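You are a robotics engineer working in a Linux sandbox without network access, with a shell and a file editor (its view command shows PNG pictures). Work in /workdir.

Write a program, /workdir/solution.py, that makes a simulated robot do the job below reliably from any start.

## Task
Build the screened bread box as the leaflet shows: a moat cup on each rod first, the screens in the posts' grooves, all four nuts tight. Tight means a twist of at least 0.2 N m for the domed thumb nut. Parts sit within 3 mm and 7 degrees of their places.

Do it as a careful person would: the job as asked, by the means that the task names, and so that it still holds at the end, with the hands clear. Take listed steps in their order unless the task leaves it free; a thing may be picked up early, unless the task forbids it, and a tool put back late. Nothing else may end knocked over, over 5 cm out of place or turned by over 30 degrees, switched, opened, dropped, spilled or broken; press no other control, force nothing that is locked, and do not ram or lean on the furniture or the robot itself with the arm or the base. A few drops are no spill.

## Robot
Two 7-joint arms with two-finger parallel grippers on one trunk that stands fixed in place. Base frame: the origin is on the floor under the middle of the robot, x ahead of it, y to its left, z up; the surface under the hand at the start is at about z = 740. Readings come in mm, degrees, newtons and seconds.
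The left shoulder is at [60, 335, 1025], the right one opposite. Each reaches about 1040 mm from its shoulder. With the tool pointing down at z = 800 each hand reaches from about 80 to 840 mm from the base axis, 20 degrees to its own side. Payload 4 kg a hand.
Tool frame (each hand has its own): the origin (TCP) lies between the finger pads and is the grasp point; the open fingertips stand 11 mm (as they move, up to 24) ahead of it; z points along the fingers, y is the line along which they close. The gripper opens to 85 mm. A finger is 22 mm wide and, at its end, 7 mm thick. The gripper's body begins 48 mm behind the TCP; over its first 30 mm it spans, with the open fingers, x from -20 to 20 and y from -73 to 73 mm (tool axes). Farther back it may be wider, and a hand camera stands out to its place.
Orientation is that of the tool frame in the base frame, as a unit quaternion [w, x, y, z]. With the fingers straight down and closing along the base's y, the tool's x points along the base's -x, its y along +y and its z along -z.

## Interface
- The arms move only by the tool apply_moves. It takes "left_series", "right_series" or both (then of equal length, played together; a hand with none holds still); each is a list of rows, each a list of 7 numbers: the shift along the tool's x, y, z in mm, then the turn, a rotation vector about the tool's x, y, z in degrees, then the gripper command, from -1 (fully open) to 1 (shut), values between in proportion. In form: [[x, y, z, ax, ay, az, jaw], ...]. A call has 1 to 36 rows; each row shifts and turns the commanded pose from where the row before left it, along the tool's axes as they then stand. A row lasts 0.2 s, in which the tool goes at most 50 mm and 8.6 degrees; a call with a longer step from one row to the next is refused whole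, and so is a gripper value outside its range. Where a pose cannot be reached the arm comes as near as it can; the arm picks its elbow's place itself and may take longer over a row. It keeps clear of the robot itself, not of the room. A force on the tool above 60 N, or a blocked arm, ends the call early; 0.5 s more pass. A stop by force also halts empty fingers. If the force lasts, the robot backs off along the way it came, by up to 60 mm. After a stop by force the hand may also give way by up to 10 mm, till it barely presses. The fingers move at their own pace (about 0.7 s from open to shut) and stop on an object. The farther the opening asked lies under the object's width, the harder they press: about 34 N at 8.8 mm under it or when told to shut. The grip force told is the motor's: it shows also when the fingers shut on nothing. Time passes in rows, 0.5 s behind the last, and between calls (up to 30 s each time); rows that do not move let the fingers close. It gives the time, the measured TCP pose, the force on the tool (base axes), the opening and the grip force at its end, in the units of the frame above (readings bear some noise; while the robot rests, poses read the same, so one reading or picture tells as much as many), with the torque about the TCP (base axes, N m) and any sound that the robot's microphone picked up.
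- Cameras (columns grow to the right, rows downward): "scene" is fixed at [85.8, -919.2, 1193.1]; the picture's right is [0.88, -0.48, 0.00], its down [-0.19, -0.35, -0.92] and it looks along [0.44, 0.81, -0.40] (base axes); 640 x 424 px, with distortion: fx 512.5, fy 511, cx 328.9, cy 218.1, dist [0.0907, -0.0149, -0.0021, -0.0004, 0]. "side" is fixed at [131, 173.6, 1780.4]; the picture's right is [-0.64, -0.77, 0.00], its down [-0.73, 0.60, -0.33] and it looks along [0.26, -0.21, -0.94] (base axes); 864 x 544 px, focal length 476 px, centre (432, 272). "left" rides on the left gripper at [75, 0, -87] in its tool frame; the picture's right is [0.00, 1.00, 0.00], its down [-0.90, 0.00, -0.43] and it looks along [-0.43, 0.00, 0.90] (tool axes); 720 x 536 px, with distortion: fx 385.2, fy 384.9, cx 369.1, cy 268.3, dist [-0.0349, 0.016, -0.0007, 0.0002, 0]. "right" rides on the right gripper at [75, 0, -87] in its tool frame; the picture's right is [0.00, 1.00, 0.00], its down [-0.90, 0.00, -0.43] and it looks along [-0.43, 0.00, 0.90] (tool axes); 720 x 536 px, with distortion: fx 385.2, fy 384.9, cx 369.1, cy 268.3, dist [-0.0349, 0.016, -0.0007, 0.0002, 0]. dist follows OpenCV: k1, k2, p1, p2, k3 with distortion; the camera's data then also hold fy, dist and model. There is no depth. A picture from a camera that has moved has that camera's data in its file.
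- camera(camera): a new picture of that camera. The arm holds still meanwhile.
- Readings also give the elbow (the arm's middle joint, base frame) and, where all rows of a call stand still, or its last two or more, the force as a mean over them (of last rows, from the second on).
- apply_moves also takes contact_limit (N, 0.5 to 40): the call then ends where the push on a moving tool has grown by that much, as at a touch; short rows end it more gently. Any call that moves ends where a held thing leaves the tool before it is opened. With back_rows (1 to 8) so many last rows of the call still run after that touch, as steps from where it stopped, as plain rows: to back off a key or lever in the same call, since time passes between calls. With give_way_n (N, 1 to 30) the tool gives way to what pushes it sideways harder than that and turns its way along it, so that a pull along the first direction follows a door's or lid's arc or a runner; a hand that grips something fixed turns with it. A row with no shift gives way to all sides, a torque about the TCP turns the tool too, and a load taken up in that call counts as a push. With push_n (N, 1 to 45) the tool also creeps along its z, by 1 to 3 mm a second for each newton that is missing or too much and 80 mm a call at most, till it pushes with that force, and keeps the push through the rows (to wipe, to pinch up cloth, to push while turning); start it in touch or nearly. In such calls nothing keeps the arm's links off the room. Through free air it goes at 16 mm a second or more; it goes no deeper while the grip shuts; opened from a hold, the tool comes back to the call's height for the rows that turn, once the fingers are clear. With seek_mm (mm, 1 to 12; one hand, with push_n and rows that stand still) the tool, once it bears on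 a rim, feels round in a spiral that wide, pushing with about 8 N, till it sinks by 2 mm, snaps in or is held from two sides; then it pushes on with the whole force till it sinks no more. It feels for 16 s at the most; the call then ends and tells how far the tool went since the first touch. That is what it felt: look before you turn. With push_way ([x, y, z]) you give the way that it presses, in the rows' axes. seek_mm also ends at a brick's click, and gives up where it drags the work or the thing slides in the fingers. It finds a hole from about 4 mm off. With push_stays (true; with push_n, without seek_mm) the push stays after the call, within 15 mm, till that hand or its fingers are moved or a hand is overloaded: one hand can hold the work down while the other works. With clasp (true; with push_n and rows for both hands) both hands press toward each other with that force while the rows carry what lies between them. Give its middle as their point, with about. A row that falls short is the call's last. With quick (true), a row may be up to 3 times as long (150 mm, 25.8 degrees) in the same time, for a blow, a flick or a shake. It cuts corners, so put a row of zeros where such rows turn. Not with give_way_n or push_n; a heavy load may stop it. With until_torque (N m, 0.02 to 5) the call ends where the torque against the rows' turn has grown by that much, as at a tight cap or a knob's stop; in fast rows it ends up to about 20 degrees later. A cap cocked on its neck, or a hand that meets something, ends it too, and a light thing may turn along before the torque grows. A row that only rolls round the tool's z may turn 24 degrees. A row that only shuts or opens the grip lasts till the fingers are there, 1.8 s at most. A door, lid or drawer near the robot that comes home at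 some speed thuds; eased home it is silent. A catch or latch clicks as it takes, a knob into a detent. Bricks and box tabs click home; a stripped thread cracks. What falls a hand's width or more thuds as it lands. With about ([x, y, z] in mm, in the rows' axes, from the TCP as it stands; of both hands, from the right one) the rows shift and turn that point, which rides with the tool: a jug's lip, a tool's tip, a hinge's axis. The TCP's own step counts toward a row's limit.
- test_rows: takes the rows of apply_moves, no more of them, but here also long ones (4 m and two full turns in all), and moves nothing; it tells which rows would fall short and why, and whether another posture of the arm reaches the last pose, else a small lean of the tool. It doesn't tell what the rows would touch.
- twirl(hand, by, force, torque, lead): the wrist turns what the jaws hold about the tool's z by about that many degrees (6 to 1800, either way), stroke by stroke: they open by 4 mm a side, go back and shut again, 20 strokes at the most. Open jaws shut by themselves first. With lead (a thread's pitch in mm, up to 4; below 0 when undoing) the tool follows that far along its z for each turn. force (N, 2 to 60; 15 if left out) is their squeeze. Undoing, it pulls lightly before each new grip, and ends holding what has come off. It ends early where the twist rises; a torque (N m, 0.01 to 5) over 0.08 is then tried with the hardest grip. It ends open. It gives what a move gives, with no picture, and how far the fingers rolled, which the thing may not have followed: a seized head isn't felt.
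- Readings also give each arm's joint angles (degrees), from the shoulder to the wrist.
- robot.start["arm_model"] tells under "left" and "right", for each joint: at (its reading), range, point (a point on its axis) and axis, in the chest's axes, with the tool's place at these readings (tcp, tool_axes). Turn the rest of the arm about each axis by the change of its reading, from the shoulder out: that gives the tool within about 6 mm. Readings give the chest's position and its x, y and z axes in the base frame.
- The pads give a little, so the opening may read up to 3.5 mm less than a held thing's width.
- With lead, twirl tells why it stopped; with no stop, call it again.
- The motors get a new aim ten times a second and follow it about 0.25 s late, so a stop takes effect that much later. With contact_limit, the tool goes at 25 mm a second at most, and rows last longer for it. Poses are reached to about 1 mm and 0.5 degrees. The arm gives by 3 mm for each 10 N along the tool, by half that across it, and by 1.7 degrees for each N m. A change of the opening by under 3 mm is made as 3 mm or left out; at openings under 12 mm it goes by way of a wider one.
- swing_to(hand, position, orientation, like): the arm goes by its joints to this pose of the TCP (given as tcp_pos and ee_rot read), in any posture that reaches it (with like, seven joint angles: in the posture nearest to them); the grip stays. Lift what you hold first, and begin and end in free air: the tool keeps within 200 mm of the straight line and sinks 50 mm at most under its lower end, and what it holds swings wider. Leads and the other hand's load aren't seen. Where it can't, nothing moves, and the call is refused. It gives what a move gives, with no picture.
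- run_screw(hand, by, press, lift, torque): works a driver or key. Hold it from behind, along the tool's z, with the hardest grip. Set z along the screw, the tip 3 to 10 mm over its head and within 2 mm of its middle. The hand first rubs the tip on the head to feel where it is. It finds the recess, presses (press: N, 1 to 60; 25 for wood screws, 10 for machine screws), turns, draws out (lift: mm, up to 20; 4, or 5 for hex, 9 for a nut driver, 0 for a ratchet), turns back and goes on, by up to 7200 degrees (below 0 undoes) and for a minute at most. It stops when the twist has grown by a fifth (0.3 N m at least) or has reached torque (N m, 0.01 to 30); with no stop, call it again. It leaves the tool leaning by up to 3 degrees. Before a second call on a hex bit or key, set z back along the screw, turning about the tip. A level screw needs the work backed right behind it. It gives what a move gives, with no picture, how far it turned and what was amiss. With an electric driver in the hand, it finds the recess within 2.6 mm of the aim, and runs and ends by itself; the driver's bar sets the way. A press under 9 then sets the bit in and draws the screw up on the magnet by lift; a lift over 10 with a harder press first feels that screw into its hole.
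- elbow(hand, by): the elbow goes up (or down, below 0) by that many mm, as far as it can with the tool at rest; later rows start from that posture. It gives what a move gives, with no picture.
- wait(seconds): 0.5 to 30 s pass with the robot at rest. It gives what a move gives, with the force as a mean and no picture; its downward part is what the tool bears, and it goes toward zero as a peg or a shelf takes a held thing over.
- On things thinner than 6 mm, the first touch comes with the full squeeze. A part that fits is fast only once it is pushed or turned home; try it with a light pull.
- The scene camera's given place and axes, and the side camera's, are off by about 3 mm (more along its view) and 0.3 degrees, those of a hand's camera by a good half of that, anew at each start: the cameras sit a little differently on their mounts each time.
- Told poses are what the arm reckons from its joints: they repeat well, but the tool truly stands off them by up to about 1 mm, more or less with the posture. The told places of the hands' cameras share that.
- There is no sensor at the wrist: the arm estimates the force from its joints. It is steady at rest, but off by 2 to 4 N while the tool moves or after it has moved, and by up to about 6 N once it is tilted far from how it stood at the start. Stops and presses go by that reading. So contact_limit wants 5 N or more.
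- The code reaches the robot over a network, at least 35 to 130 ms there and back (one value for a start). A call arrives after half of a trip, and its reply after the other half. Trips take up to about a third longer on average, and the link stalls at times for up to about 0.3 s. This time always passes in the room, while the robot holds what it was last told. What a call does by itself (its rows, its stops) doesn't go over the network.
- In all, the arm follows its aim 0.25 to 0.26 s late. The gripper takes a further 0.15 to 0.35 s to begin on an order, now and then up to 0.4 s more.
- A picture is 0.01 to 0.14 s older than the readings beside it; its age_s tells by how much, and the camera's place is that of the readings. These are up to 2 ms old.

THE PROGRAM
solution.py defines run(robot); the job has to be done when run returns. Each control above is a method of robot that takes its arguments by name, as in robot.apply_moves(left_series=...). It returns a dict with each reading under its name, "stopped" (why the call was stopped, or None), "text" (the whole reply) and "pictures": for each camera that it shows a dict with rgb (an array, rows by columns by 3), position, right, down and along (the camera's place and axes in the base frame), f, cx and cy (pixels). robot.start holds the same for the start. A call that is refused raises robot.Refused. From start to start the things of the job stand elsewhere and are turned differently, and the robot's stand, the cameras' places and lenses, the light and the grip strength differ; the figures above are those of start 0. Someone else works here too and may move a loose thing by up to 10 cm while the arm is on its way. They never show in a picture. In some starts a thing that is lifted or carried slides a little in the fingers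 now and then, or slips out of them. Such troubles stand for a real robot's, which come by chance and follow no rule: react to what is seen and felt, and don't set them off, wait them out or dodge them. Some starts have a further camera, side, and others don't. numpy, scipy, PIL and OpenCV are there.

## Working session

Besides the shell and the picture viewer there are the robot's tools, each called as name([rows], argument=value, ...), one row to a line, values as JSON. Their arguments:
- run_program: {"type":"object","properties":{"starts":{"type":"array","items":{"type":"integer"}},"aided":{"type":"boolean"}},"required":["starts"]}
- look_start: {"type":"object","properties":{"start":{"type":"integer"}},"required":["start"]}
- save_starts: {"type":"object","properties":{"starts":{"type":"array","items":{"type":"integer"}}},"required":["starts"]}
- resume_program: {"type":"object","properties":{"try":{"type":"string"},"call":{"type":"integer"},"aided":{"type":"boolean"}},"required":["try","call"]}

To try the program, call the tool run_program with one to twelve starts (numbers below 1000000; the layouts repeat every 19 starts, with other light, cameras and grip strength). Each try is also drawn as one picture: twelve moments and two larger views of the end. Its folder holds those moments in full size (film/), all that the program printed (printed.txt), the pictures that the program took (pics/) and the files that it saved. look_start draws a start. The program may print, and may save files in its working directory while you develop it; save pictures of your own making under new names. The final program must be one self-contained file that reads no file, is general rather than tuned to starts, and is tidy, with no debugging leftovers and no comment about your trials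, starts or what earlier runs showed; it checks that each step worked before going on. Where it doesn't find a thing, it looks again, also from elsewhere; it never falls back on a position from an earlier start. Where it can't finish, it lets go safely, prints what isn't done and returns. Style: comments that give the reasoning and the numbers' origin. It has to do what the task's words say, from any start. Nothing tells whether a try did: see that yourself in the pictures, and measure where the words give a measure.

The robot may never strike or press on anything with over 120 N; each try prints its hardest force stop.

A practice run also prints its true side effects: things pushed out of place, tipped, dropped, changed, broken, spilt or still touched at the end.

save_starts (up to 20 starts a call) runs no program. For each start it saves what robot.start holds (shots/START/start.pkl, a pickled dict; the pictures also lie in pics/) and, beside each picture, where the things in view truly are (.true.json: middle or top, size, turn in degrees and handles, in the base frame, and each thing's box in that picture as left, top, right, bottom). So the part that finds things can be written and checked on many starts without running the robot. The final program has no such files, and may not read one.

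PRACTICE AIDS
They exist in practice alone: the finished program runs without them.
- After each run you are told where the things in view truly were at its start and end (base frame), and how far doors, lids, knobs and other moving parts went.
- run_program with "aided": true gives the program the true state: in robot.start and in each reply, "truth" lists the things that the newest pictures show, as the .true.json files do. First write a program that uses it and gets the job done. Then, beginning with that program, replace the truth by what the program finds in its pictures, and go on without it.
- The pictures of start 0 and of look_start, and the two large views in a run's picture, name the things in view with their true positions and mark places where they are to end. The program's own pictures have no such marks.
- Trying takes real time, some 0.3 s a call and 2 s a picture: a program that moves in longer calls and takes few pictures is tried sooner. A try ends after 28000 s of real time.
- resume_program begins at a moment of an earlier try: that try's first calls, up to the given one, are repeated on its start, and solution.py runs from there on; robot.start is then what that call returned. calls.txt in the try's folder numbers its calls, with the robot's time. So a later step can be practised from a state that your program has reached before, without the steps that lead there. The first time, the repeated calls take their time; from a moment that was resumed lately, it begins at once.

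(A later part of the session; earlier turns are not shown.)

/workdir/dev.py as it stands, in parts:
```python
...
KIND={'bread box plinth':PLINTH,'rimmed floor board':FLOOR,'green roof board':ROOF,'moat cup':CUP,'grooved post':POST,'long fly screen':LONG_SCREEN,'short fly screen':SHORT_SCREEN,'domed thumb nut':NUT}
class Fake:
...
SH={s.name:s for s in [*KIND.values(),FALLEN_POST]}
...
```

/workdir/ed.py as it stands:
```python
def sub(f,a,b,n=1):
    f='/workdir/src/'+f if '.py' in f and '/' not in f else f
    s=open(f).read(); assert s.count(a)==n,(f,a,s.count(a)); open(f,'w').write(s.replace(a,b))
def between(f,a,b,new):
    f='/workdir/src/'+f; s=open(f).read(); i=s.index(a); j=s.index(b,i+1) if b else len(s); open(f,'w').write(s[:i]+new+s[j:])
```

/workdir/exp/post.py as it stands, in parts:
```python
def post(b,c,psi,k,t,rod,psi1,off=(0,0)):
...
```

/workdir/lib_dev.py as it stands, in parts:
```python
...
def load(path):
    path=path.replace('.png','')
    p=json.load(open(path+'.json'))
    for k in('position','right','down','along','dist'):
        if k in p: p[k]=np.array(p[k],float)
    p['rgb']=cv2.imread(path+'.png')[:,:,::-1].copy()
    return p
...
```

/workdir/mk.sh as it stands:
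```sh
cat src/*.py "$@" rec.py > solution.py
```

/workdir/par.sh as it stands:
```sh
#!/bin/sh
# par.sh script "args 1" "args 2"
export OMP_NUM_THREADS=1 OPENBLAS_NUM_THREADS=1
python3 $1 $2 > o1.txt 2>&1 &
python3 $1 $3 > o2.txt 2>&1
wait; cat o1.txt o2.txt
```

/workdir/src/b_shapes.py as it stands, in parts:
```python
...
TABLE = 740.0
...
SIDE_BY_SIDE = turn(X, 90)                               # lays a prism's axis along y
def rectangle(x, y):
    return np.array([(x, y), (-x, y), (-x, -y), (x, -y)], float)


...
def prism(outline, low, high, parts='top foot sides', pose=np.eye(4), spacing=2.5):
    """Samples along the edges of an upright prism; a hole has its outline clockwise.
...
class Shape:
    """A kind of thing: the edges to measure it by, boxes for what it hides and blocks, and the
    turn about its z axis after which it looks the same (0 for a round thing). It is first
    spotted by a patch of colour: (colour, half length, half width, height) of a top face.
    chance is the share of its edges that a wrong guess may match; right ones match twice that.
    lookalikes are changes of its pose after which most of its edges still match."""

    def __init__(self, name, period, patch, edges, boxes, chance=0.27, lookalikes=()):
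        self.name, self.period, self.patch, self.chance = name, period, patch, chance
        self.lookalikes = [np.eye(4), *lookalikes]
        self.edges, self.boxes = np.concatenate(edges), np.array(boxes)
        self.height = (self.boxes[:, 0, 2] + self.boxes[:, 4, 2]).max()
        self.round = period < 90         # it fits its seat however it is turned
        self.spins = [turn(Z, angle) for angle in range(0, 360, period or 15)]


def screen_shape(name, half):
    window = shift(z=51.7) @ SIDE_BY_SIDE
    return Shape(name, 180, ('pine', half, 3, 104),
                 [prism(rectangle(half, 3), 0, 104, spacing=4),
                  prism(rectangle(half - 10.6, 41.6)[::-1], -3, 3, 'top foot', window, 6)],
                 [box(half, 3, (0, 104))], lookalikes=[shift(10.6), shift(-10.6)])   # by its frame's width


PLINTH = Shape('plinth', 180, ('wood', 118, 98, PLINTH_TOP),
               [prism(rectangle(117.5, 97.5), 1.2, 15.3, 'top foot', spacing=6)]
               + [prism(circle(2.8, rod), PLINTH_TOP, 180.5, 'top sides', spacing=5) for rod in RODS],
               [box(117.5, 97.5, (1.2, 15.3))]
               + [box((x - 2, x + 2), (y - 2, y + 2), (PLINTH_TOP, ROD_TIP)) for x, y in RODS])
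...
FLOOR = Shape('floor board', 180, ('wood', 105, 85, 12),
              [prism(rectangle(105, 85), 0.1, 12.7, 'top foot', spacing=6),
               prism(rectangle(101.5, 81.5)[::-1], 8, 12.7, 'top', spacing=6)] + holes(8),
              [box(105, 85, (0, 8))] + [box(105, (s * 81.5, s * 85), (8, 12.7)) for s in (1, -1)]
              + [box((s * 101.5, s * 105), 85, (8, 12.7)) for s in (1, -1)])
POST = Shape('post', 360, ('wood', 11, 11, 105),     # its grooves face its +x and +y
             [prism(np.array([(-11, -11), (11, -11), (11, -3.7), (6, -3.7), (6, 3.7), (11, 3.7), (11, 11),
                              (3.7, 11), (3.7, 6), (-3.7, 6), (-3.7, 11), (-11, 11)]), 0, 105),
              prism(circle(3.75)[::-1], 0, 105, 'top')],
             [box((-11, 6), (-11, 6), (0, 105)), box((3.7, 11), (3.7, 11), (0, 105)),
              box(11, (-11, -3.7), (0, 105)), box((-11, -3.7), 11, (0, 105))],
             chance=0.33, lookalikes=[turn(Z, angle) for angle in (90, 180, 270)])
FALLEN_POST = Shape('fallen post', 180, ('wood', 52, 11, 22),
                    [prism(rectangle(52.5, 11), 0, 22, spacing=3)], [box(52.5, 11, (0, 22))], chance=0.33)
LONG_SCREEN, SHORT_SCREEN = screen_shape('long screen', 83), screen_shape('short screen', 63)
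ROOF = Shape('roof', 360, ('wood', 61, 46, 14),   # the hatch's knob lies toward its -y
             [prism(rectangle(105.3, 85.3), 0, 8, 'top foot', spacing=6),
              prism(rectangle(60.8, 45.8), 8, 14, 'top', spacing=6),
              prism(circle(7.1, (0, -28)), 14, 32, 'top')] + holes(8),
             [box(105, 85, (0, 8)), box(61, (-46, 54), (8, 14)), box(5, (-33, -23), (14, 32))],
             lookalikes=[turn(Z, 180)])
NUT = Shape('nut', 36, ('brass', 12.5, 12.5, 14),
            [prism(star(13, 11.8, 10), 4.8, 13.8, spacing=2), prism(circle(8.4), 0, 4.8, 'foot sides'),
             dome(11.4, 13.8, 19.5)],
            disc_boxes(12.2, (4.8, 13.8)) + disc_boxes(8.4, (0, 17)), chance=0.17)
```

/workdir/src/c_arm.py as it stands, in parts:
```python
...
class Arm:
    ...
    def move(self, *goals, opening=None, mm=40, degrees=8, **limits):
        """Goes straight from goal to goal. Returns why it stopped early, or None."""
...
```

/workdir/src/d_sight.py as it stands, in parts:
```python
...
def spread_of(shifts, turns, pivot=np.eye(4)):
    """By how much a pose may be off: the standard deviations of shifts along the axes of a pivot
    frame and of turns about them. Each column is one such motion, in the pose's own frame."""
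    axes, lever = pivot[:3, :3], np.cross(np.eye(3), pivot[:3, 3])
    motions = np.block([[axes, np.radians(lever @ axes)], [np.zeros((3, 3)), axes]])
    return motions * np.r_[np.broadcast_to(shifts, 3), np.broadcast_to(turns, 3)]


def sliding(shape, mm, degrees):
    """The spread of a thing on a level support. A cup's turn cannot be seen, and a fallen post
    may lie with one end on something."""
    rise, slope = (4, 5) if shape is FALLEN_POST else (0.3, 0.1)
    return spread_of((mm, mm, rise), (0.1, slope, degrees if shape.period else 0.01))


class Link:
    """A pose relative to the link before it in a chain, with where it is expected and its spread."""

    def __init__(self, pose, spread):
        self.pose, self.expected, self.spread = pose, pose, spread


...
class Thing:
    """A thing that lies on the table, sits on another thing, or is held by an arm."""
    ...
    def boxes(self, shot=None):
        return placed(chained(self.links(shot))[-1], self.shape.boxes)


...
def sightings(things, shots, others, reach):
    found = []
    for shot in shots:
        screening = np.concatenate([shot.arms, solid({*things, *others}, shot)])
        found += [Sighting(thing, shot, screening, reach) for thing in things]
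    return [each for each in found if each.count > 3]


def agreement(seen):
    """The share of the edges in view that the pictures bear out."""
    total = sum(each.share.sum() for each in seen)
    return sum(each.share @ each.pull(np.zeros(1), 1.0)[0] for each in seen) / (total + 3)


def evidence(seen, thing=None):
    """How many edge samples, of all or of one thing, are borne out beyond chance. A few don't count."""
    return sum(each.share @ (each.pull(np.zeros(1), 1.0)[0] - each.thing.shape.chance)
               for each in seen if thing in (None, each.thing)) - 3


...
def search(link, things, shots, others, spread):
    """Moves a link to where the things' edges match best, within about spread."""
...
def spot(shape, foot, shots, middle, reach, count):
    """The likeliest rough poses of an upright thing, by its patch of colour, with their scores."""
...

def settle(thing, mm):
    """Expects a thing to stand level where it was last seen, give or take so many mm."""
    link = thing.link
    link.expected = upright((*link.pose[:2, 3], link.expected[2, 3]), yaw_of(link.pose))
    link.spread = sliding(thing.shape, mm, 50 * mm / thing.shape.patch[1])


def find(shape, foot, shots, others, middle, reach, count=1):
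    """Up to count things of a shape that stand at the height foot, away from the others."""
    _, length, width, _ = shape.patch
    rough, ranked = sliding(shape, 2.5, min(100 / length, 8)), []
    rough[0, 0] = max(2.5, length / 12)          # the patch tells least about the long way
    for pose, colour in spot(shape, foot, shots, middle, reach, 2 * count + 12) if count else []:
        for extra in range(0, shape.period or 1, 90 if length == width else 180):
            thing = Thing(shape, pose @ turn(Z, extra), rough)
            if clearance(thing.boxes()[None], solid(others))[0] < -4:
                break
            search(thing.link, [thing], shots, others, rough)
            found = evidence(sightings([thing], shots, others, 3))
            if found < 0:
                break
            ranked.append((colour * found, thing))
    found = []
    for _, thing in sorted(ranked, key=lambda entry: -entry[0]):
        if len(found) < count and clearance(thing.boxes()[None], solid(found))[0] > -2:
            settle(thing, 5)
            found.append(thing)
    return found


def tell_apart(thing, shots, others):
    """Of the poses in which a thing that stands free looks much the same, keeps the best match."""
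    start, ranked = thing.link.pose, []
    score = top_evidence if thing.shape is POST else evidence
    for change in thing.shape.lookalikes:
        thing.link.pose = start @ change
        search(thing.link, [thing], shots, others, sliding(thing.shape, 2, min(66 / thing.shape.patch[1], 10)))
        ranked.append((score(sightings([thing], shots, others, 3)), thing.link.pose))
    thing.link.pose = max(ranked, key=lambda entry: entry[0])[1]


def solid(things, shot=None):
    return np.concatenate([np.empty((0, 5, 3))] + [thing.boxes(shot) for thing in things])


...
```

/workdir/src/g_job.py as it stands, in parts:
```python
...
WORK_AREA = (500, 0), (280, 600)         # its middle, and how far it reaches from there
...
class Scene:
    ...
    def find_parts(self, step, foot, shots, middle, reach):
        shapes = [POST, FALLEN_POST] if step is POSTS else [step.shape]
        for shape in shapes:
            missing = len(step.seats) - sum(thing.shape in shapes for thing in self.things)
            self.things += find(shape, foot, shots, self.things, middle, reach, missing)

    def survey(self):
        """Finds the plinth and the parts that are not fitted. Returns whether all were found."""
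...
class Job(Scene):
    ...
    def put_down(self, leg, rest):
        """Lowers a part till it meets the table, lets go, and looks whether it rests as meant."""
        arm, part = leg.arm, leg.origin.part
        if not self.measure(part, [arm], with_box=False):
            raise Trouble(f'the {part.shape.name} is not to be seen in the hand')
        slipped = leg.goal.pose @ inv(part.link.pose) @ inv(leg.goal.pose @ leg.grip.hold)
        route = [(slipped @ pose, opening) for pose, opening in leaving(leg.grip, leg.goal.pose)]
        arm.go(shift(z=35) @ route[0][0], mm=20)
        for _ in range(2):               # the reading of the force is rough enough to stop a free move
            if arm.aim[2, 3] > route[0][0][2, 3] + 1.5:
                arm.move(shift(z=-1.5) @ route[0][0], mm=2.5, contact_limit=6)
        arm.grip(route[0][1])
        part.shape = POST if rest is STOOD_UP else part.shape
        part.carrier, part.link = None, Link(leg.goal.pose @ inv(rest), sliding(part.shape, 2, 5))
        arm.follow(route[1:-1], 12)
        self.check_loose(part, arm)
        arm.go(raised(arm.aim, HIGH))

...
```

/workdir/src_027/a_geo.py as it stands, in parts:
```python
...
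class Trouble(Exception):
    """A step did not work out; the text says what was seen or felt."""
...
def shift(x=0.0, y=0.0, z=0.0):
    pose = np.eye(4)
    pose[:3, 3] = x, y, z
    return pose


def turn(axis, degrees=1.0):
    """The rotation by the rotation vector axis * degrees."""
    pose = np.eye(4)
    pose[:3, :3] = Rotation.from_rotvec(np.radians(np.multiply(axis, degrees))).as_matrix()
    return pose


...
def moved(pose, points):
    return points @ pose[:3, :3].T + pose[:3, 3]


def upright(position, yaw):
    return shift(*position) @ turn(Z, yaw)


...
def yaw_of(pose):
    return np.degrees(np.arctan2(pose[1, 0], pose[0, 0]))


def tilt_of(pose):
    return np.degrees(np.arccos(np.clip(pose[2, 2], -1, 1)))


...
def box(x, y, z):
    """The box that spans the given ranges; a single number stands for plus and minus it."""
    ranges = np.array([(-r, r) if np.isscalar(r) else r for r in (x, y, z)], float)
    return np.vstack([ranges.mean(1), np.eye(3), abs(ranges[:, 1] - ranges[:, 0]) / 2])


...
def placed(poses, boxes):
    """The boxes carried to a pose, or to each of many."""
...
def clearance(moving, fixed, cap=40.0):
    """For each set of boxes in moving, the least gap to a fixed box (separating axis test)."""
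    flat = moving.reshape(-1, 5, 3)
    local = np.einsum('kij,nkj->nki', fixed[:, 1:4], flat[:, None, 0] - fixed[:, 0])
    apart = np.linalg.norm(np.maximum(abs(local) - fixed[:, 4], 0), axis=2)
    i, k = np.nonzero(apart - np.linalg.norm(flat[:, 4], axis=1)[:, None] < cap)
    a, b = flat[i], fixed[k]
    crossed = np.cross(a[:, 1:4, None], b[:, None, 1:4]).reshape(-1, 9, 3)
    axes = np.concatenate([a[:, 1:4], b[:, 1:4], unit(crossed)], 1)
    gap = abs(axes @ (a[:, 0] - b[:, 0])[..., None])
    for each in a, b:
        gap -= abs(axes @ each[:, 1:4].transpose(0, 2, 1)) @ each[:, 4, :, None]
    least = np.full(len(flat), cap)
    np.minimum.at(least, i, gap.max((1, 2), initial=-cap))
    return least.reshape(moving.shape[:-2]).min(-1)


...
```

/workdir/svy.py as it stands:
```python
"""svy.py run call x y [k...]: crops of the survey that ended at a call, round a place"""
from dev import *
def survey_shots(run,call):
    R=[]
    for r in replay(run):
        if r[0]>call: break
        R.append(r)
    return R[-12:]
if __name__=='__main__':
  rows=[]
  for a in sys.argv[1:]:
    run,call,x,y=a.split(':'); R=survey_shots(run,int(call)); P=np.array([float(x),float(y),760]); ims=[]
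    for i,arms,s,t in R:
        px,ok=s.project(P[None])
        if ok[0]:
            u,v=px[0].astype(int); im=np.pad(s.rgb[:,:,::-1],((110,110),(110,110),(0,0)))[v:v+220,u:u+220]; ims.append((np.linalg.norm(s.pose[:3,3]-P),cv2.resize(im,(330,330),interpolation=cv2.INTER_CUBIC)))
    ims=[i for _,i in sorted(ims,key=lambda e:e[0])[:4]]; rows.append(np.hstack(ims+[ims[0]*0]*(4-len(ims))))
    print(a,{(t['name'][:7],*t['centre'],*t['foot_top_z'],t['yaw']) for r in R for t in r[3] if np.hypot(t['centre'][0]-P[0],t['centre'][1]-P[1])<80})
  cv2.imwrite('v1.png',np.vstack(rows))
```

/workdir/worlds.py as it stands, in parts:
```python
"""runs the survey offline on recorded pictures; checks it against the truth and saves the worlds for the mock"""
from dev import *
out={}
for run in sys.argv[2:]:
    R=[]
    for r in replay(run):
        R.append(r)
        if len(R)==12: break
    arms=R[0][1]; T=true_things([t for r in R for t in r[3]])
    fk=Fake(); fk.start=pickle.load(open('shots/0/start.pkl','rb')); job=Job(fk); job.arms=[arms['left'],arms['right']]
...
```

View /workdir/v1.png

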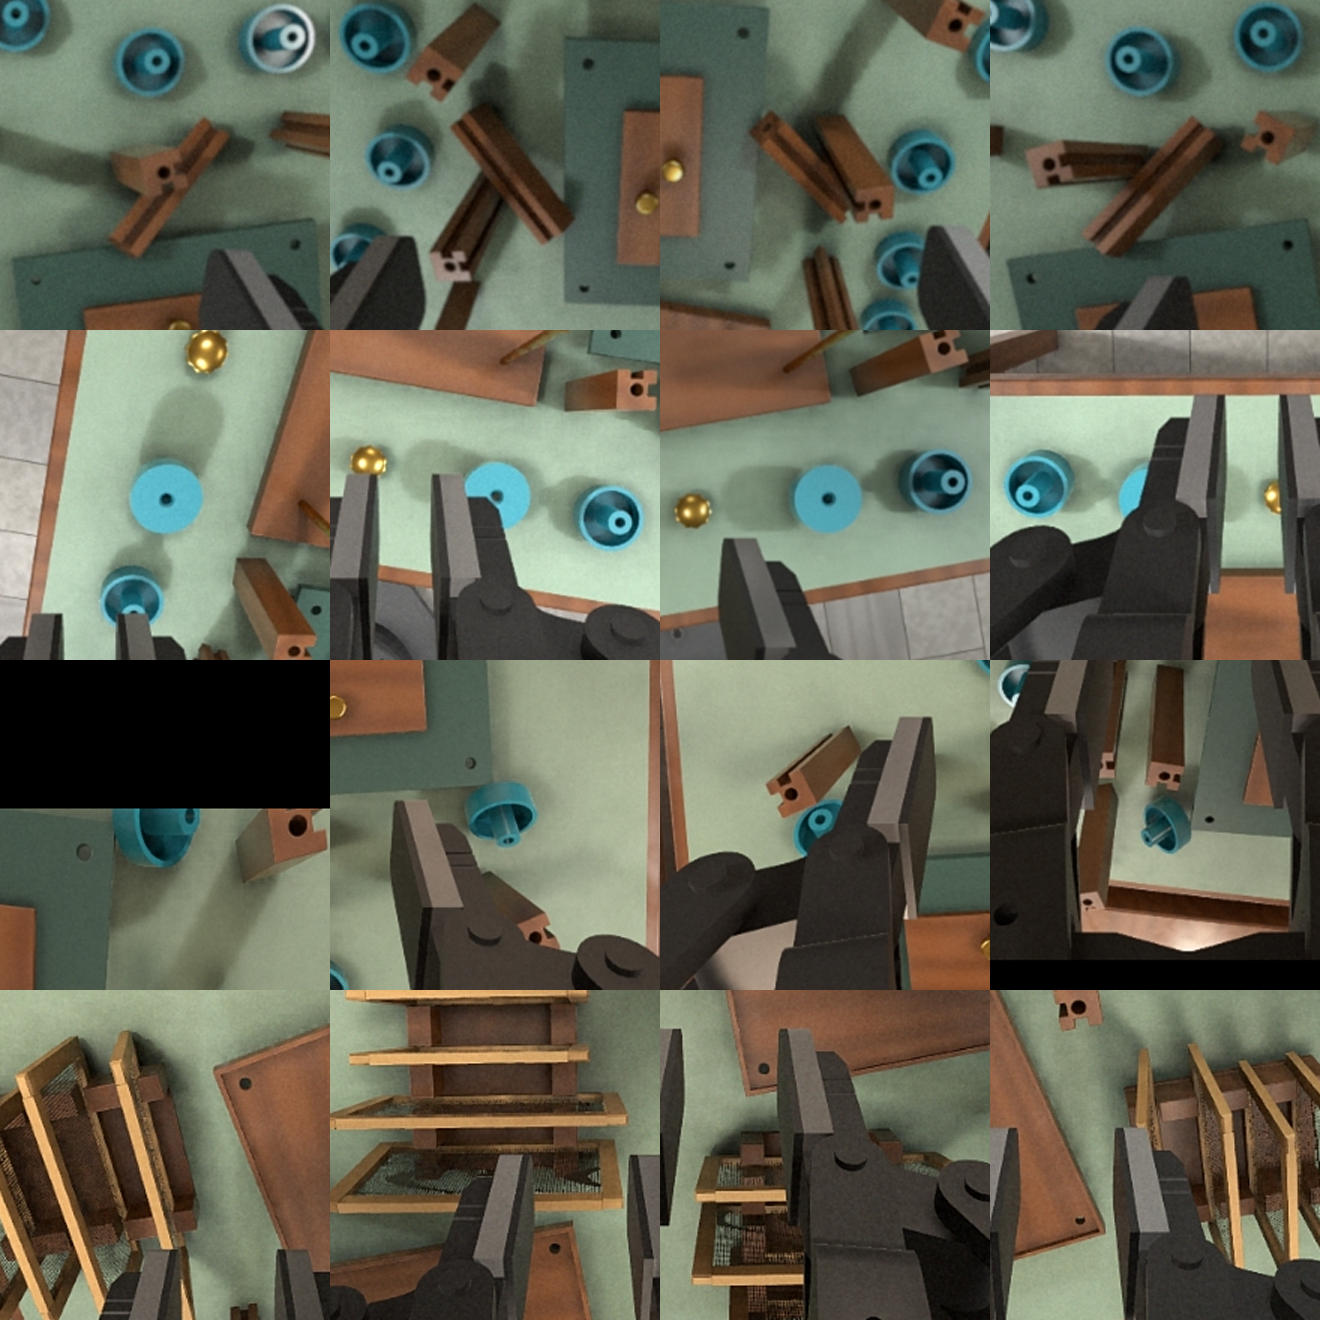

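```bash
cd /workdir; cat > t.py <<'E'
from ed import *
between('d_sight.py',"def sliding(","class Link:",'''def sliding(shape, mm, degrees):
    """The spread of a thing on its support. A cup's turn cannot be seen."""
    rise, roll, slope = shape.rocking
    return spread_of((mm, mm, rise), (roll, slope, degrees if shape.period else 0.01))


''')
sub('b_shapes.py','''    lookalikes are changes of its pose after which most of its edges still match."""

    def __init__(self, name, period, patch, edges, boxes, chance=0.27, lookalikes=()):
        self.name, self.period, self.patch, self.chance = name, period, patch, chance
        self.lookalikes = [np.eye(4), *lookalikes]
''','''    lookalikes are changes of its pose after which its patch looks much the same, and rocking
    tells by how much it may rest higher, and turned about its x and y axes."""

    def __init__(self, name, period, patch, edges, boxes, chance=0.27, lookalikes=(), rocking=(0.3, 0.1, 0.1)):
        self.name, self.period, self.patch, self.chance = name, period, patch, chance
        self.lookalikes, self.rocking = [np.eye(4), *lookalikes], rocking
''')
between('b_shapes.py',"def screen_shape(","PLINTH = Shape(",'''def screen_shape(name, half):
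    """A screen has a frame 10.6 mm wide, and may lean in its slot of the rack."""
    window = shift(z=51.7) @ SIDE_BY_SIDE
    return Shape(name, 180, ('pine', half, 3, 104),
                 [prism(rectangle(half, 3), 0, 104, spacing=4),
                  prism(rectangle(half - 10.6, 41.6)[::-1], -3, 3, 'top foot', window, 6)],
                 [box(half, 3, (0, 104))], lookalikes=[shift(10.6), shift(-10.6)], rocking=(0.3, 1.5, 0.1))


''')
between('b_shapes.py',"FALLEN_POST = Shape(","LONG_SCREEN, SHORT",'''FALLEN_POST = Shape('fallen post', 180, ('wood', 52, 11, 22),     # one of its ends may lie on something
                    [prism(rectangle(52.5, 11), 0, 22, spacing=3)], [box(52.5, 11, (0, 22))], chance=0.33,
                    lookalikes=[shift(z=0.9 * abs(slope)) @ turn(Y, slope) for slope in (10, -10, 20, -20)],
                    rocking=(4, 5, 5))
''')
between('d_sight.py',"def settle(","def solid(",'''def settle(thing, mm):
    """Expects a thing to stand level where it was last seen, give or take so many mm."""
    link = thing.link
    level = upright((*link.pose[:2, 3], link.expected[2, 3]), yaw_of(link.pose))
    link.expected = link.pose if thing.shape is FALLEN_POST else level
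    link.spread = sliding(thing.shape, mm, 50 * mm / thing.shape.patch[1])


def tell_apart(thing, shots, others):
    """Of the poses in which a thing that stands free looks much the same, keeps the best match."""
    start, ranked = thing.link.pose, []
    score = top_evidence if thing.shape is POST else evidence
    for change in thing.shape.lookalikes:
        thing.link.pose = start @ change
        search(thing.link, [thing], shots, others, sliding(thing.shape, 2, min(66 / thing.shape.patch[1], 10)))
        ranked.append((score(sightings([thing], shots, others, 3)), thing.link.pose))
    thing.link.pose = max(ranked, key=lambda entry: entry[0])[1]


def find(shape, foot, shots, others, middle, reach, count=1, fixtures=()):
    """Up to count things of a shape that rest at the height foot, clear of others and of fixtures."""
    _, length, width, _ = shape.patch
    rough, ranked = sliding(shape, 2.5, min(100 / length, 8)), []
    rough[0, 0] = max(2.5, length / 12)          # the patch tells least about the long way
    taken = np.concatenate([solid(others), *fixtures])
    for pose, colour in spot(shape, foot, shots, middle, reach, 2 * count + 12) if count else []:
        for change in shape.lookalikes if shape is FALLEN_POST else [np.eye(4)]:
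            thing = Thing(shape, pose @ change, rough)
            if clearance(thing.boxes()[None], taken)[0] > -4:
                search(thing.link, [thing], shots, others, rough)
                ranked.append((colour * evidence(sightings([thing], shots, others, 3)), thing))
    found = []
    for score, thing in sorted(ranked, key=lambda entry: -entry[0]):
        if score > 0 and len(found) < count and clearance(thing.boxes()[None], solid(found))[0] > -2:
            settle(thing, 5)
            found.append(thing)
    return found


''')
sub('g_job.py',"""            self.things += find(shape, foot, shots, self.things, middle, reach, missing)
""","""            # The rack and the risers have bars of the same wood as a post.
            bars = [self.fixtures.get(name, ()) for name in ('rack', FLOOR.name, ROOF.name) if shape is FALLEN_POST]
            self.things += find(shape, foot, shots, self.things, middle, reach, missing, filter(len, bars))
""")
sub('g_job.py',"""                arm.move(shift(z=-1.5) @ route[0][0], mm=2.5, contact_limit=6)
""","""                arm.move(shift(z=-1.5) @ route[0][0], mm=2.5, contact_limit=6)
        if arm.aim[2, 3] > route[0][0][2, 3] + 7:
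            raise Trouble(f'the {part.shape.name} meets something over the table')
""")
E
python3 t.py; cat > resurvey.py <<'E'
"""resurvey.py run:call ...: redoes a later survey offline (nothing built)"""
from svy import *
for a in sys.argv[1:]:
    run,call=a.split(':'); R=survey_shots(run,int(call)); arms=R[0][1]; shots=[r[2] for r in R]
    S=[s for s in pickle.load(open(f'runs/{run}/snap.pkl','rb')) if s['tag']=='survey'][0]
    fk=Fake(); fk.start=pickle.load(open('shots/0/start.pkl','rb')); job=Job(fk); job.arms=[arms['left'],arms['right']]; job.fixtures=dict(S['fixtures'])
    job.look_around=lambda:shots; t0=time.process_time(); ok=job.survey()
    T={(t['name'],*t['centre']) for r in R for t in r[3]}; out=[]
    for t in job.things:
        c=moved(t.pose,Z*t.shape.height/2); d=min([np.linalg.norm(c-x[1:]) for x in T if KIND[x[0]] is (POST if t.shape is FALLEN_POST else t.shape)] or [99])
        if t.shape not in(NUT,PLINTH,ROOF,FLOOR): out.append(f'{t.shape.name[:5]}:{d:.0f}'+(f'/t{tilt_of(t.pose):.0f}' if tilt_of(t.pose)>1 else '')+(f'@{c.round()}' if d>4 else ''))
    print(a,ok,f'{time.process_time()-t0:.0f}s',*out,flush=True)
E
sh par.sh resurvey.py "028_start9:75 028_start9:151 028_start9:252 028_start5:215" "028_start3:211 028_start3:150 028_start5:151 028_start12:190"
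```

```text
028_start9:75 True 48s long :1 long :2 short:2 short:1 post:2 post:2 falle:2/t22 falle:479/t4@[444. 289. 749.] cup:2 cup:2 cup:1 cup:2
028_start9:151 True 51s long :3/t1 long :2 short:2 short:2 falle:1/t1 falle:2/t2 falle:2 falle:2 cup:1 cup:2 cup:2 cup:2
028_start9:252 False 50s long :2 long :41@[378. 327. 798.] short:2 post:1 falle:2 falle:1/t2 falle:2 cup:1 cup:1 cup:2 cup:2
028_start5:215 False 44s long :1 long :2 short:1 short:0 post:1 post:1 post:1 post:1 cup:1 cup:1 cup:1 cup:1
028_start3:211 False 45s long :1 long :1/t7 short:1 short:1 post:1 post:1 post:2 post:1 cup:1 cup:1 cup:2
028_start3:150 False 51s long :1 long :1 short:1 short:1 post:1 post:1 post:1 falle:1 cup:1 cup:1 cup:2
028_start5:151 False 48s long :1 long :1 short:0 short:0 post:1 post:1 post:1 falle:1 cup:1 cup:1 cup:1 cup:1
028_start12:190 False 45s long :2 long :2 short:1 short:2 post:1 post:1 post:1 post:1 cup:0 cup:1 cup:1
```

```bash
cd /workdir; cat > t2.py <<'E'
from svy import *
run,call='028_start9',75; R=survey_shots(run,call); shots=[r[2] for r in R]
SS=[s for s in pickle.load(open(f'runs/{run}/snap.pkl','rb')) if s['tag']=='survey']; S=SS[0]
print(S['fixtures'].keys(), S['fixtures']['rack'])
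for a,m in zip((R[0][1]['left'],R[0][1]['right']),S['mounts']): a.mount.pose=m
T=[Thing(SH[n],p,sliding(SH[n],1,1)) for n,p,c in SS[1]['things'] if n!='fallen post']
p=upright((444,289,738),68); print(clearance(placed([p],FALLEN_POST.boxes),S['fixtures']['rack']))
for pose,c in spot(POST,TABLE,shots,*WORK_AREA,14):
    t=Thing(POST,pose,sliding(POST,2.5,8)); cl=clearance(t.boxes()[None],solid(T))[0]; search(t.link,[t],shots,T,t.link.spread); s=sightings([t],shots,T,3)
    e=evidence(s); t.link.pose=pose; search(t.link,[t],shots,T,spread_of((2.5,2.5,.3),(1.5,1.5,8),shift(z=105))); s2=sightings([t],shots,T,3)
    print(pose[:2,3].round(),round(c,2),round(cl),round(e),round(agreement(s),2),round(evidence(s2)),round(tilt_of(t.pose),1))
E
python3 t2.py
```

```text
dict_keys(['table', 'robot', 'stands', 'floor board', 'roof', 'rack']) [[[386.86 301.46 762.5 ]
  [  0.38   0.93   0.  ]
  [ -0.93   0.38   0.  ]
  [  0.     0.     1.  ]
  [ 57.    71.    22.5 ]]]
[0.]
[ 401. -186.] 0.54 -12 52 0.43 52 0.3
[ 311. -544.] 0.4 40 -88 0.05 -90 0.9
[ 416. -304.] 0.39 28 -26 0.29 99 4.5
[ 779. -126.] 0.38 40 -136 0.06 -136 2.9
[ 779. -600.] 0.36 40 -48 0.03 -48 1.2
[ 778. -108.] 0.36 40 -135 0.04 -107 2.5
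[ 638. -600.] 0.35 40 -35 0.09 -31 2.6
[ 407. -412.] 0.34 -13 71 0.5 71 0.1
[394. 224.] 0.33 1 -17 0.27 -35 0.3
[389. 304.] 0.33 1 -60 0.09 -58 2.3
[ 780. -232.] 0.3 40 -164 0.05 -158 1.4
[ 522. -274.] 0.3 -30 -39 0.16 -36 1.4
[ 779. -486.] 0.3 40 -32 0.15 -25 1.2
[ 311. -526.] 0.3 40 -75 0.1 -71 1.1
```

```bash
cd /workdir; cat > t.py <<'E'
from ed import *
sub('a_geo.py',"""    least = np.full(len(flat), cap)
""","""    gap[np.linalg.norm(axes, axis=2) < 0.5] = -cap       # parallel edges give no axis
    least = np.full(len(flat), cap)
""")
E
python3 t.py; timeout 575 sh par.sh worlds.py "w1.pkl 027_start2 027_start4 027_start12 025_start0 025_start1 025_start3 025_start6 025_start9 023_start5 018_start26" "w2.pkl 027_start13 027_start14 027_start18 018_start27 018_start29 018_start30 019_start34 019_start35 019_start36" | sed 's/nut:.*//'
```

```text
027_start2 2 True 46s plint:1 floor:1 roof:1 long :0,1 short:1,1 post:0,1,1,1 cup:1,1,1,1 
027_start4 4 True 47s plint:1 floor:2 roof:0 long :1,2 short:1,1 post:0,0,1,0 cup:1,1,1,1 
027_start12 12 True 45s plint:1 floor:1 roof:0 long :3,2 short:2,2 post:0,1,0,1 cup:0,1,0,0 
025_start0 0 True 44s plint:1 floor:1 roof:1 long :2,1 short:2,2 post:1,1,2,1 cup:1,2,2,2 
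025_start1 1 True 44s plint:1 floor:0 roof:1 long :1,0 short:1,1 post:1,1,1,0 cup:0,1,1,0 
025_start3 3 True 47s plint:1 floor:1 roof:1 long :1,1 short:1,0 post:1,1,1,1 cup:1,1,2,2 
025_start6 6 True 47s plint:1 floor:1 roof:1 long :1,1 short:1,0 post:1,1,1,1 cup:1,1,1,1 
025_start9 9 True 47s plint:1 floor:2 roof:2 long :3,2 short:2,1 post:2,1,2,1 cup:2,1,2,2 
023_start5 5 True 41s plint:0 floor:1 roof:1 long :1,1 short:1,1 post:0,1,1,1 cup:1,0,1,1 
018_start26 7 True 47s plint:1 floor:1 roof:1 long :1,1 short:1,1 post:1,1,1,0 cup:0,0,1,1 
027_start13 13 True 44s plint:0 floor:1 roof:1 long :0,1 short:1,2 post:1,1,1,0 cup:0,0,1,1 
027_start14 14 True 46s plint:1 floor:1 roof:0 long :1,1 short:1,1 post:0,1,0,0 cup:1,1,1,1 
027_start18 18 True 44s plint:1 floor:1 roof:1 long :1,1 short:1,1 post:1,1,1,1 cup:0,1,1,1 
018_start27 8 True 49s plint:1 floor:1 roof:1 long :1,1 short:1,0 post:1,1,1,1 cup:1,0,0,1 
018_start29 10 True 49s plint:2 floor:2 roof:1 long :2,2 short:1,1 post:1,2,1,1 cup:1,2,1,1 
018_start30 11 True 47s plint:1 floor:2 roof:0 long :2,3 short:3,1 post:1,1,1,1 cup:1,1,1,1 
019_start34 15 True 44s plint:1 floor:1 roof:2 long :1,1 short:1,3 post:1,1,1,1 cup:2,2,1,2 
019_start35 16 True 48s plint:1 floor:1 roof:0 long :1,1 short:1,0 post:1,1,1,0 cup:1,0,0,0 
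019_start36 17 True 48s plint:1 floor:2 roof:1 long :0,2 short:1,1 post:1,0,1,1 cup:1,1,1,1 
```

```bash
cd /workdir; timeout 575 sh par.sh mock.py "12 4 16 7 11" "14 18 10 17 15" | cut -c1-300; python3 resurvey.py 028_start9:75
```

```text
12 t=2529 cpu=81 floorNone:l-8 over:r5 over:l0 postNone:r-4 roof0:r-16 strok0:r4 strok2:l0 strok1:r0 strok3:l4
4 t=2429 cpu=85 floorNone:l-9 over:r0 over:l-2 roofNone:r-11 over:l-6 strok0:r0 strok2:l4 strok1:l0 strok3:r2
16 t=2451 cpu=85 cupNone:r-15 floorNone:l-6 over:r-1 over:l2 roofNone:r-14 over:l-7 strok0:r0 strok2:r2 strok1:r0 strok3:r2
7 t=2524 cpu=86 floorNone:l-13 over:r-1 over:l1 roofNone:r-13 over:l-7 strok0:r0 strok2:l2 strok1:l0 strok3:r2
11 t=2423 cpu=64 cupNone:l-11 nutNone:r-4 floor0:l-15 roof0:r-16 strok0:r0 strok2:l0 strok1:r0 strok3:l2
14 t=2502 cpu=71 cupNone:r-22 floorNone:l-13 over:r-4 roofNone:r-35 over:l-7 strok0:r0 strok2:r2 strok1:l0 strok3:r0
18 t=2430 cpu=76 postNone:r-18 floorNone:l-15 over:r5 over:l-8 roof0:r-26 strok0:r0 strok2:l0 strok1:r0 strok3:l0
10 t=2425 cpu=78 floorNone:l-12 over:r-1 over:l-6 roofNone:r-13 over:l-9 strok0:l0 strok2:l0 strok1:l0 strok3:l2
17 t=2370 cpu=66 floor0:l-11 postNone:l-8 roof0:r-13 strok0:r2 strok2:l0 strok1:r0 strok3:l2
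15 t=2378 cpu=61 cupNone:l-15 floor0:l-26 roof0:r-20 strok0:r0 strok2:l0 strok1:r0 strok3:l0
028_start9:75 True 54s long :1 long :2 short:2 short:1 post:2 post:2 falle:2/t22 falle:392/t13@[272. 181. 753.] cup:2 cup:2 cup:1 cup:2
```

```bash
cd /workdir; sed -i "s|+(f'@{c.round()}' if d>4 else ''))|+(f'@{c.round()}' if d>4 else '')+(f'~{agreement(sightings([t],shots,job.things,3)):.2f}' if t.shape in(POST,FALLEN_POST) else ''))|" resurvey.py; sh par.sh resurvey.py "028_start9:75 028_start9:151" "028_start3:150 028_start5:151"
```

```text
028_start9:75 True 48s long :1 long :2 short:2 short:1 post:2~0.67 post:2~0.65 falle:2/t22~0.52 falle:392/t13@[272. 181. 753.]~0.42 cup:2 cup:2 cup:1 cup:2
028_start9:151 True 51s long :3/t1 long :2 short:2 short:2 falle:1/t1~0.63 falle:2/t2~0.62 falle:2~0.54 falle:2~0.60 cup:1 cup:2 cup:2 cup:2
028_start3:150 False 50s long :1 long :1 short:1 short:1 post:1~0.74 post:1~0.74 post:1~0.73 falle:1~0.76 cup:1 cup:1 cup:2
028_start5:151 False 49s long :1 long :1 short:0 short:0 post:1~0.72 post:1~0.71 post:1~0.76 falle:1~0.63 cup:1 cup:1 cup:1 cup:1
```

```bash
cd /workdir; sh mk.sh; python3 -c "import solution"
```

```text
(no output)
```

run_program(starts=[45,48,49,54])

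```text
start 45: the program ran to its end; ended at 2470 s after 1164 calls; force stops 0; side effects: none; picture: runs/029_start45/film.png
truly, at the start (base frame, mm): bread box plinth middle [571.0, 53.0, 831.0], turned 179.0 degrees; rimmed floor board middle [574.0, 319.0, 768.0], turned -92.0 degrees; green roof board middle [584.0, -201.0, 769.0], turned -86.0 degrees; moat cup middle [344.0, -112.0, 756.0], turned -109.0 degrees; grooved post middle [324.0, -27.0, 792.0], turned -56.0 degrees; moat cup middle [361.0, -181.0, 756.0], turned -95.0 degrees; grooved post middle [425.0, -124.0, 792.0], turned 99.0 degrees; moat cup middle [359.0, -284.0, 756.0], turned -80.0 degrees; grooved post middle [458.0, -218.0, 792.0], turned -20.0 degrees; moat cup middle [497.0, -392.0, 756.0], turned 4.0 degrees; grooved post middle [456.0, -332.0, 792.0], turned -149.0 degrees; long fly screen middle [426.0, 309.0, 798.0], turned -102.0 degrees; long fly screen middle [392.0, 316.0, 798.0], turned -102.0 degrees; short fly screen middle [359.0, 324.0, 798.0], turned -102.0 degrees; short fly screen middle [326.0, 331.0, 798.0], turned -102.0 degrees; domed thumb nut middle [387.0, 69.0, 750.0], turned 94.0 degrees
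truly, at the end (base frame, mm): bread box plinth middle [572.0, 54.0, 831.0], turned 179.0 degrees; rimmed floor board middle [572.0, 54.0, 794.0], turned 179.0 degrees; green roof board middle [572.0, 54.0, 908.0], turned 179.0 degrees; moat cup middle [481.0, -14.0, 772.0], turned -112.0 degrees; grooved post middle [481.0, -15.0, 848.0], turned -3.0 degrees; moat cup middle [660.0, -18.0, 772.0], turned -97.0 degrees; grooved post middle [662.0, 123.0, 848.0], turned 177.0 degrees; moat cup middle [662.0, 123.0, 772.0], turned -72.0 degrees; grooved post middle [661.0, -17.0, 848.0], turned 91.0 degrees; moat cup middle [482.0, 125.0, 772.0], turned -6.0 degrees; grooved post middle [483.0, 126.0, 848.0], turned -92.0 degrees; long fly screen middle [572.0, 124.0, 848.0], turned 179.0 degrees; long fly screen middle [571.0, -16.0, 848.0], turned 179.0 degrees; short fly screen middle [662.0, 53.0, 848.0], turned -91.0 degrees; short fly screen middle [482.0, 56.0, 848.0], turned -90.0 degrees; domed thumb nut middle [481.0, -14.0, 919.0], turned 45.0 degrees
The bread box is built.

start 48: the program ran to its end; ended at 3000 s after 1315 calls; force stops 0; side effects: none; picture: runs/029_start48/film.png
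truly, at the start (base frame, mm): bread box plinth middle [532.0, 83.0, 831.0], turned -179.0 degrees; rimmed floor board middle [567.0, 314.0, 768.0], turned -93.0 degrees; green roof board middle [547.0, -191.0, 769.0], turned -88.0 degrees; moat cup middle [338.0, -74.0, 756.0], turned -62.0 degrees; grooved post middle [449.0, -53.0, 792.0], turned -88.0 degrees; moat cup middle [364.0, -153.0, 756.0], turned -78.0 degrees; grooved post middle [421.0, -148.0, 792.0], turned 89.0 degrees; moat cup middle [322.0, -268.0, 756.0], turned -64.0 degrees; grooved post middle [397.0, -244.0, 792.0], turned 8.0 degrees; moat cup middle [393.0, -381.0, 756.0], turned 82.0 degrees; grooved post middle [494.0, -331.0, 792.0], turned 169.0 degrees; long fly screen middle [434.0, 286.0, 798.0], turned -92.0 degrees; long fly screen middle [400.0, 287.0, 798.0], turned -92.0 degrees; short fly screen middle [366.0, 289.0, 798.0], turned -92.0 degrees; short fly screen middle [332.0, 290.0, 798.0], turned -92.0 degrees; domed thumb nut middle [405.0, -62.0, 750.0], turned 150.0 degrees
truly, at the end (base frame, mm): bread box plinth middle [537.0, 88.0, 831.0], turned -178.0 degrees; rimmed floor board middle [537.0, 87.0, 794.0], turned -178.0 degrees; green roof board middle [537.0, 87.0, 908.0], turned -178.0 degrees; moat cup middle [624.0, 160.0, 772.0], turned -46.0 degrees; grooved post middle [445.0, 155.0, 848.0], turned -88.0 degrees; moat cup middle [629.0, 21.0, 772.0], turned -77.0 degrees; grooved post middle [624.0, 160.0, 848.0], turned -179.0 degrees; moat cup middle [450.0, 15.0, 772.0], turned -99.0 degrees; grooved post middle [629.0, 21.0, 848.0], turned 93.0 degrees; moat cup middle [445.0, 156.0, 772.0], turned 129.0 degrees; grooved post middle [449.0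, 15.0, 848.0], turned 1.0 degrees; long fly screen middle [538.0, 18.0, 848.0], turned -178.0 degrees; long fly screen middle [535.0, 157.0, 848.0], turned -178.0 degrees; short fly screen middle [626.0, 90.0, 848.0], turned -88.0 degrees; short fly screen middle [446.0, 84.0, 848.0], turned -88.0 degrees; domed thumb nut middle [625.0, 161.0, 919.0], turned 129.0 degrees
Trouble: the left hand did not arrive: [ 3.9  2.3 -5.1 -0.   0.   1.5].
The bread box is built.

start 49: the program ran to its end; ended at 1290 s after 425 calls; force stops 0; side effects: none; picture: runs/029_start49/film.png
truly, at the start (base frame, mm): bread box plinth middle [475.0, 10.0, 831.0], turned -90.0 degrees; rimmed floor board middle [534.0, 267.0, 768.0], turned -88.0 degrees; green roof board middle [511.0, -253.0, 769.0], turned -98.0 degrees; moat cup middle [313.0, -31.0, 756.0], turned -67.0 degrees; grooved post middle [315.0, -120.0, 792.0], turned -105.0 degrees; moat cup middle [273.0, -195.0, 756.0], turned -101.0 degrees; grooved post middle [353.0, -184.0, 792.0], turned 114.0 degrees; moat cup middle [291.0, -266.0, 756.0], turned -91.0 degrees; grooved post middle [357.0, -272.0, 792.0], turned 36.0 degrees; moat cup middle [285.0, -338.0, 756.0], turned 113.0 degrees; grooved post middle [368.0, -384.0, 792.0], turned -179.0 degrees; long fly screen middle [373.0, 269.0, 798.0], turned -83.0 degrees; long fly screen middle [339.0, 265.0, 798.0], turned -83.0 degrees; short fly screen middle [305.0, 260.0, 798.0], turned -83.0 degrees; short fly screen middle [271.0, 256.0, 798.0], turned -83.0 degrees; domed thumb nut middle [250.0, 43.0, 750.0], turned 28.0 degrees
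truly, at the end (base frame, mm): bread box plinth middle [475.0, 10.0, 831.0], turned -90.0 degrees; rimmed floor board middle [534.0, 267.0, 768.0], turned -88.0 degrees; green roof board middle [511.0, -253.0, 769.0], turned -98.0 degrees; moat cup middle [313.0, -31.0, 756.0], turned -67.0 degrees; grooved post middle [315.0, -120.0, 792.0], turned -105.0 degrees; moat cup middle [273.0, -195.0, 756.0], turned -101.0 degrees; grooved post middle [353.0, -184.0, 792.0], turned 114.0 degrees; moat cup middle [545.0, -80.0, 772.0], turned -84.0 degrees; grooved post middle [357.0, -272.0, 792.0], turned 36.0 degrees; moat cup middle [285.0, -338.0, 756.0], turned 113.0 degrees; grooved post middle [368.0, -384.0, 792.0], turned -179.0 degrees; long fly screen middle [373.0, 269.0, 798.0], turned -83.0 degrees; long fly screen middle [339.0, 265.0, 798.0], turned -83.0 degrees; short fly screen middle [305.0, 260.0, 798.0], turned -83.0 degrees; short fly screen middle [271.0, 256.0, 798.0], turned -83.0 degrees; domed thumb nut middle [250.0, 43.0, 750.0], turned 28.0 degrees
Trouble: the cup is not to be seen in the hand.
Trouble: there is no way for a cup to its seat.
Trouble: there is no way for a cup to its seat.
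Trouble: there is no way for a cup to its seat.
Trouble: there is no way for a cup to its seat.
Trouble: there is no way for a cup to its seat.
Trouble: there is no way for a cup to its seat.
Trouble: there is no way for a cup to its seat.
Trouble: there is no way for a cup to its seat.
Trouble: there is no way for a cup to its seat.
Trouble: there is no way for a cup to its seat.
Trouble: there is no way for a cup to its seat.
Trouble: there is no way for a cup to its seat.
Trouble: there is no way for a cup to its seat.
Not done: 4 x cup to fit, 1 x floor board to fit, 4 x post to fit, 2 x long screen to fit, 2 x short screen to fit, 1 x roof to fit, 4 x nut to fit, 4 x nut to tighten

start 54: the program ran to its end; ended at 3146 s after 1464 calls; force stops 0; side effects: none; picture: runs/029_start54/film.png
truly, at the start (base frame, mm): bread box plinth middle [600.0, -98.0, 831.0], turned 2.0 degrees; rimmed floor board middle [633.0, 162.0, 768.0], turned -95.0 degrees; green roof board middle [609.0, -372.0, 769.0], turned -103.0 degrees; moat cup middle [384.0, -162.0, 756.0], turned 144.0 degrees; grooved post middle [424.0, -279.0, 792.0], turned -56.0 degrees; moat cup middle [368.0, -257.0, 756.0], turned -95.0 degrees; grooved post middle [440.0, -228.0, 792.0], turned 84.0 degrees; moat cup middle [413.0, -355.0, 756.0], turned -65.0 degrees; grooved post middle [445.0, -414.0, 792.0], turned -3.0 degrees; moat cup middle [415.0, -476.0, 756.0], turned -83.0 degrees; grooved post middle [405.0, -414.0, 792.0], turned -167.0 degrees; long fly screen middle [487.0, 197.0, 798.0], turned -103.0 degrees; long fly screen middle [454.0, 205.0, 798.0], turned -103.0 degrees; short fly screen middle [421.0, 212.0, 798.0], turned -103.0 degrees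; short fly screen middle [388.0, 220.0, 798.0], turned -103.0 degrees; domed thumb nut middle [393.0, 96.0, 750.0], turned 146.0 degrees
truly, at the end (base frame, mm): bread box plinth middle [595.0, -99.0, 831.0], turned 1.0 degrees; rimmed floor board middle [595.0, -100.0, 794.0], turned -179.0 degrees; green roof board middle [595.0, -99.0, 908.0], turned -179.0 degrees; moat cup middle [503.0, -32.0, 772.0], turned 145.0 degrees; grooved post middle [503.0, -31.0, 848.0], turned -90.0 degrees; moat cup middle [683.0, -27.0, 772.0], turned -95.0 degrees; grooved post middle [506.0, -171.0, 848.0], turned 5.0 degrees; moat cup middle [506.0, -171.0, 772.0], turned -93.0 degrees; grooved post middle [683.0, -28.0, 848.0], turned 180.0 degrees; moat cup middle [686.0, -168.0, 772.0], turned -82.0 degrees; grooved post middle [686.0, -167.0, 848.0], turned 89.0 degrees; long fly screen middle [593.0, -29.0, 848.0], turned -179.0 degrees; long fly screen middle [597.0, -169.0, 848.0], turned -179.0 degrees; short fly screen middle [684.0, -97.0, 848.0], turned -88.0 degrees; short fly screen middle [504.0, -102.0, 848.0], turned -89.0 degrees; domed thumb nut middle [686.0, -167.0, 919.0], turned 119.0 degrees
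Trouble: the cup is not where it was.
Trouble: the short screen does not go in.
The bread box is built.
```

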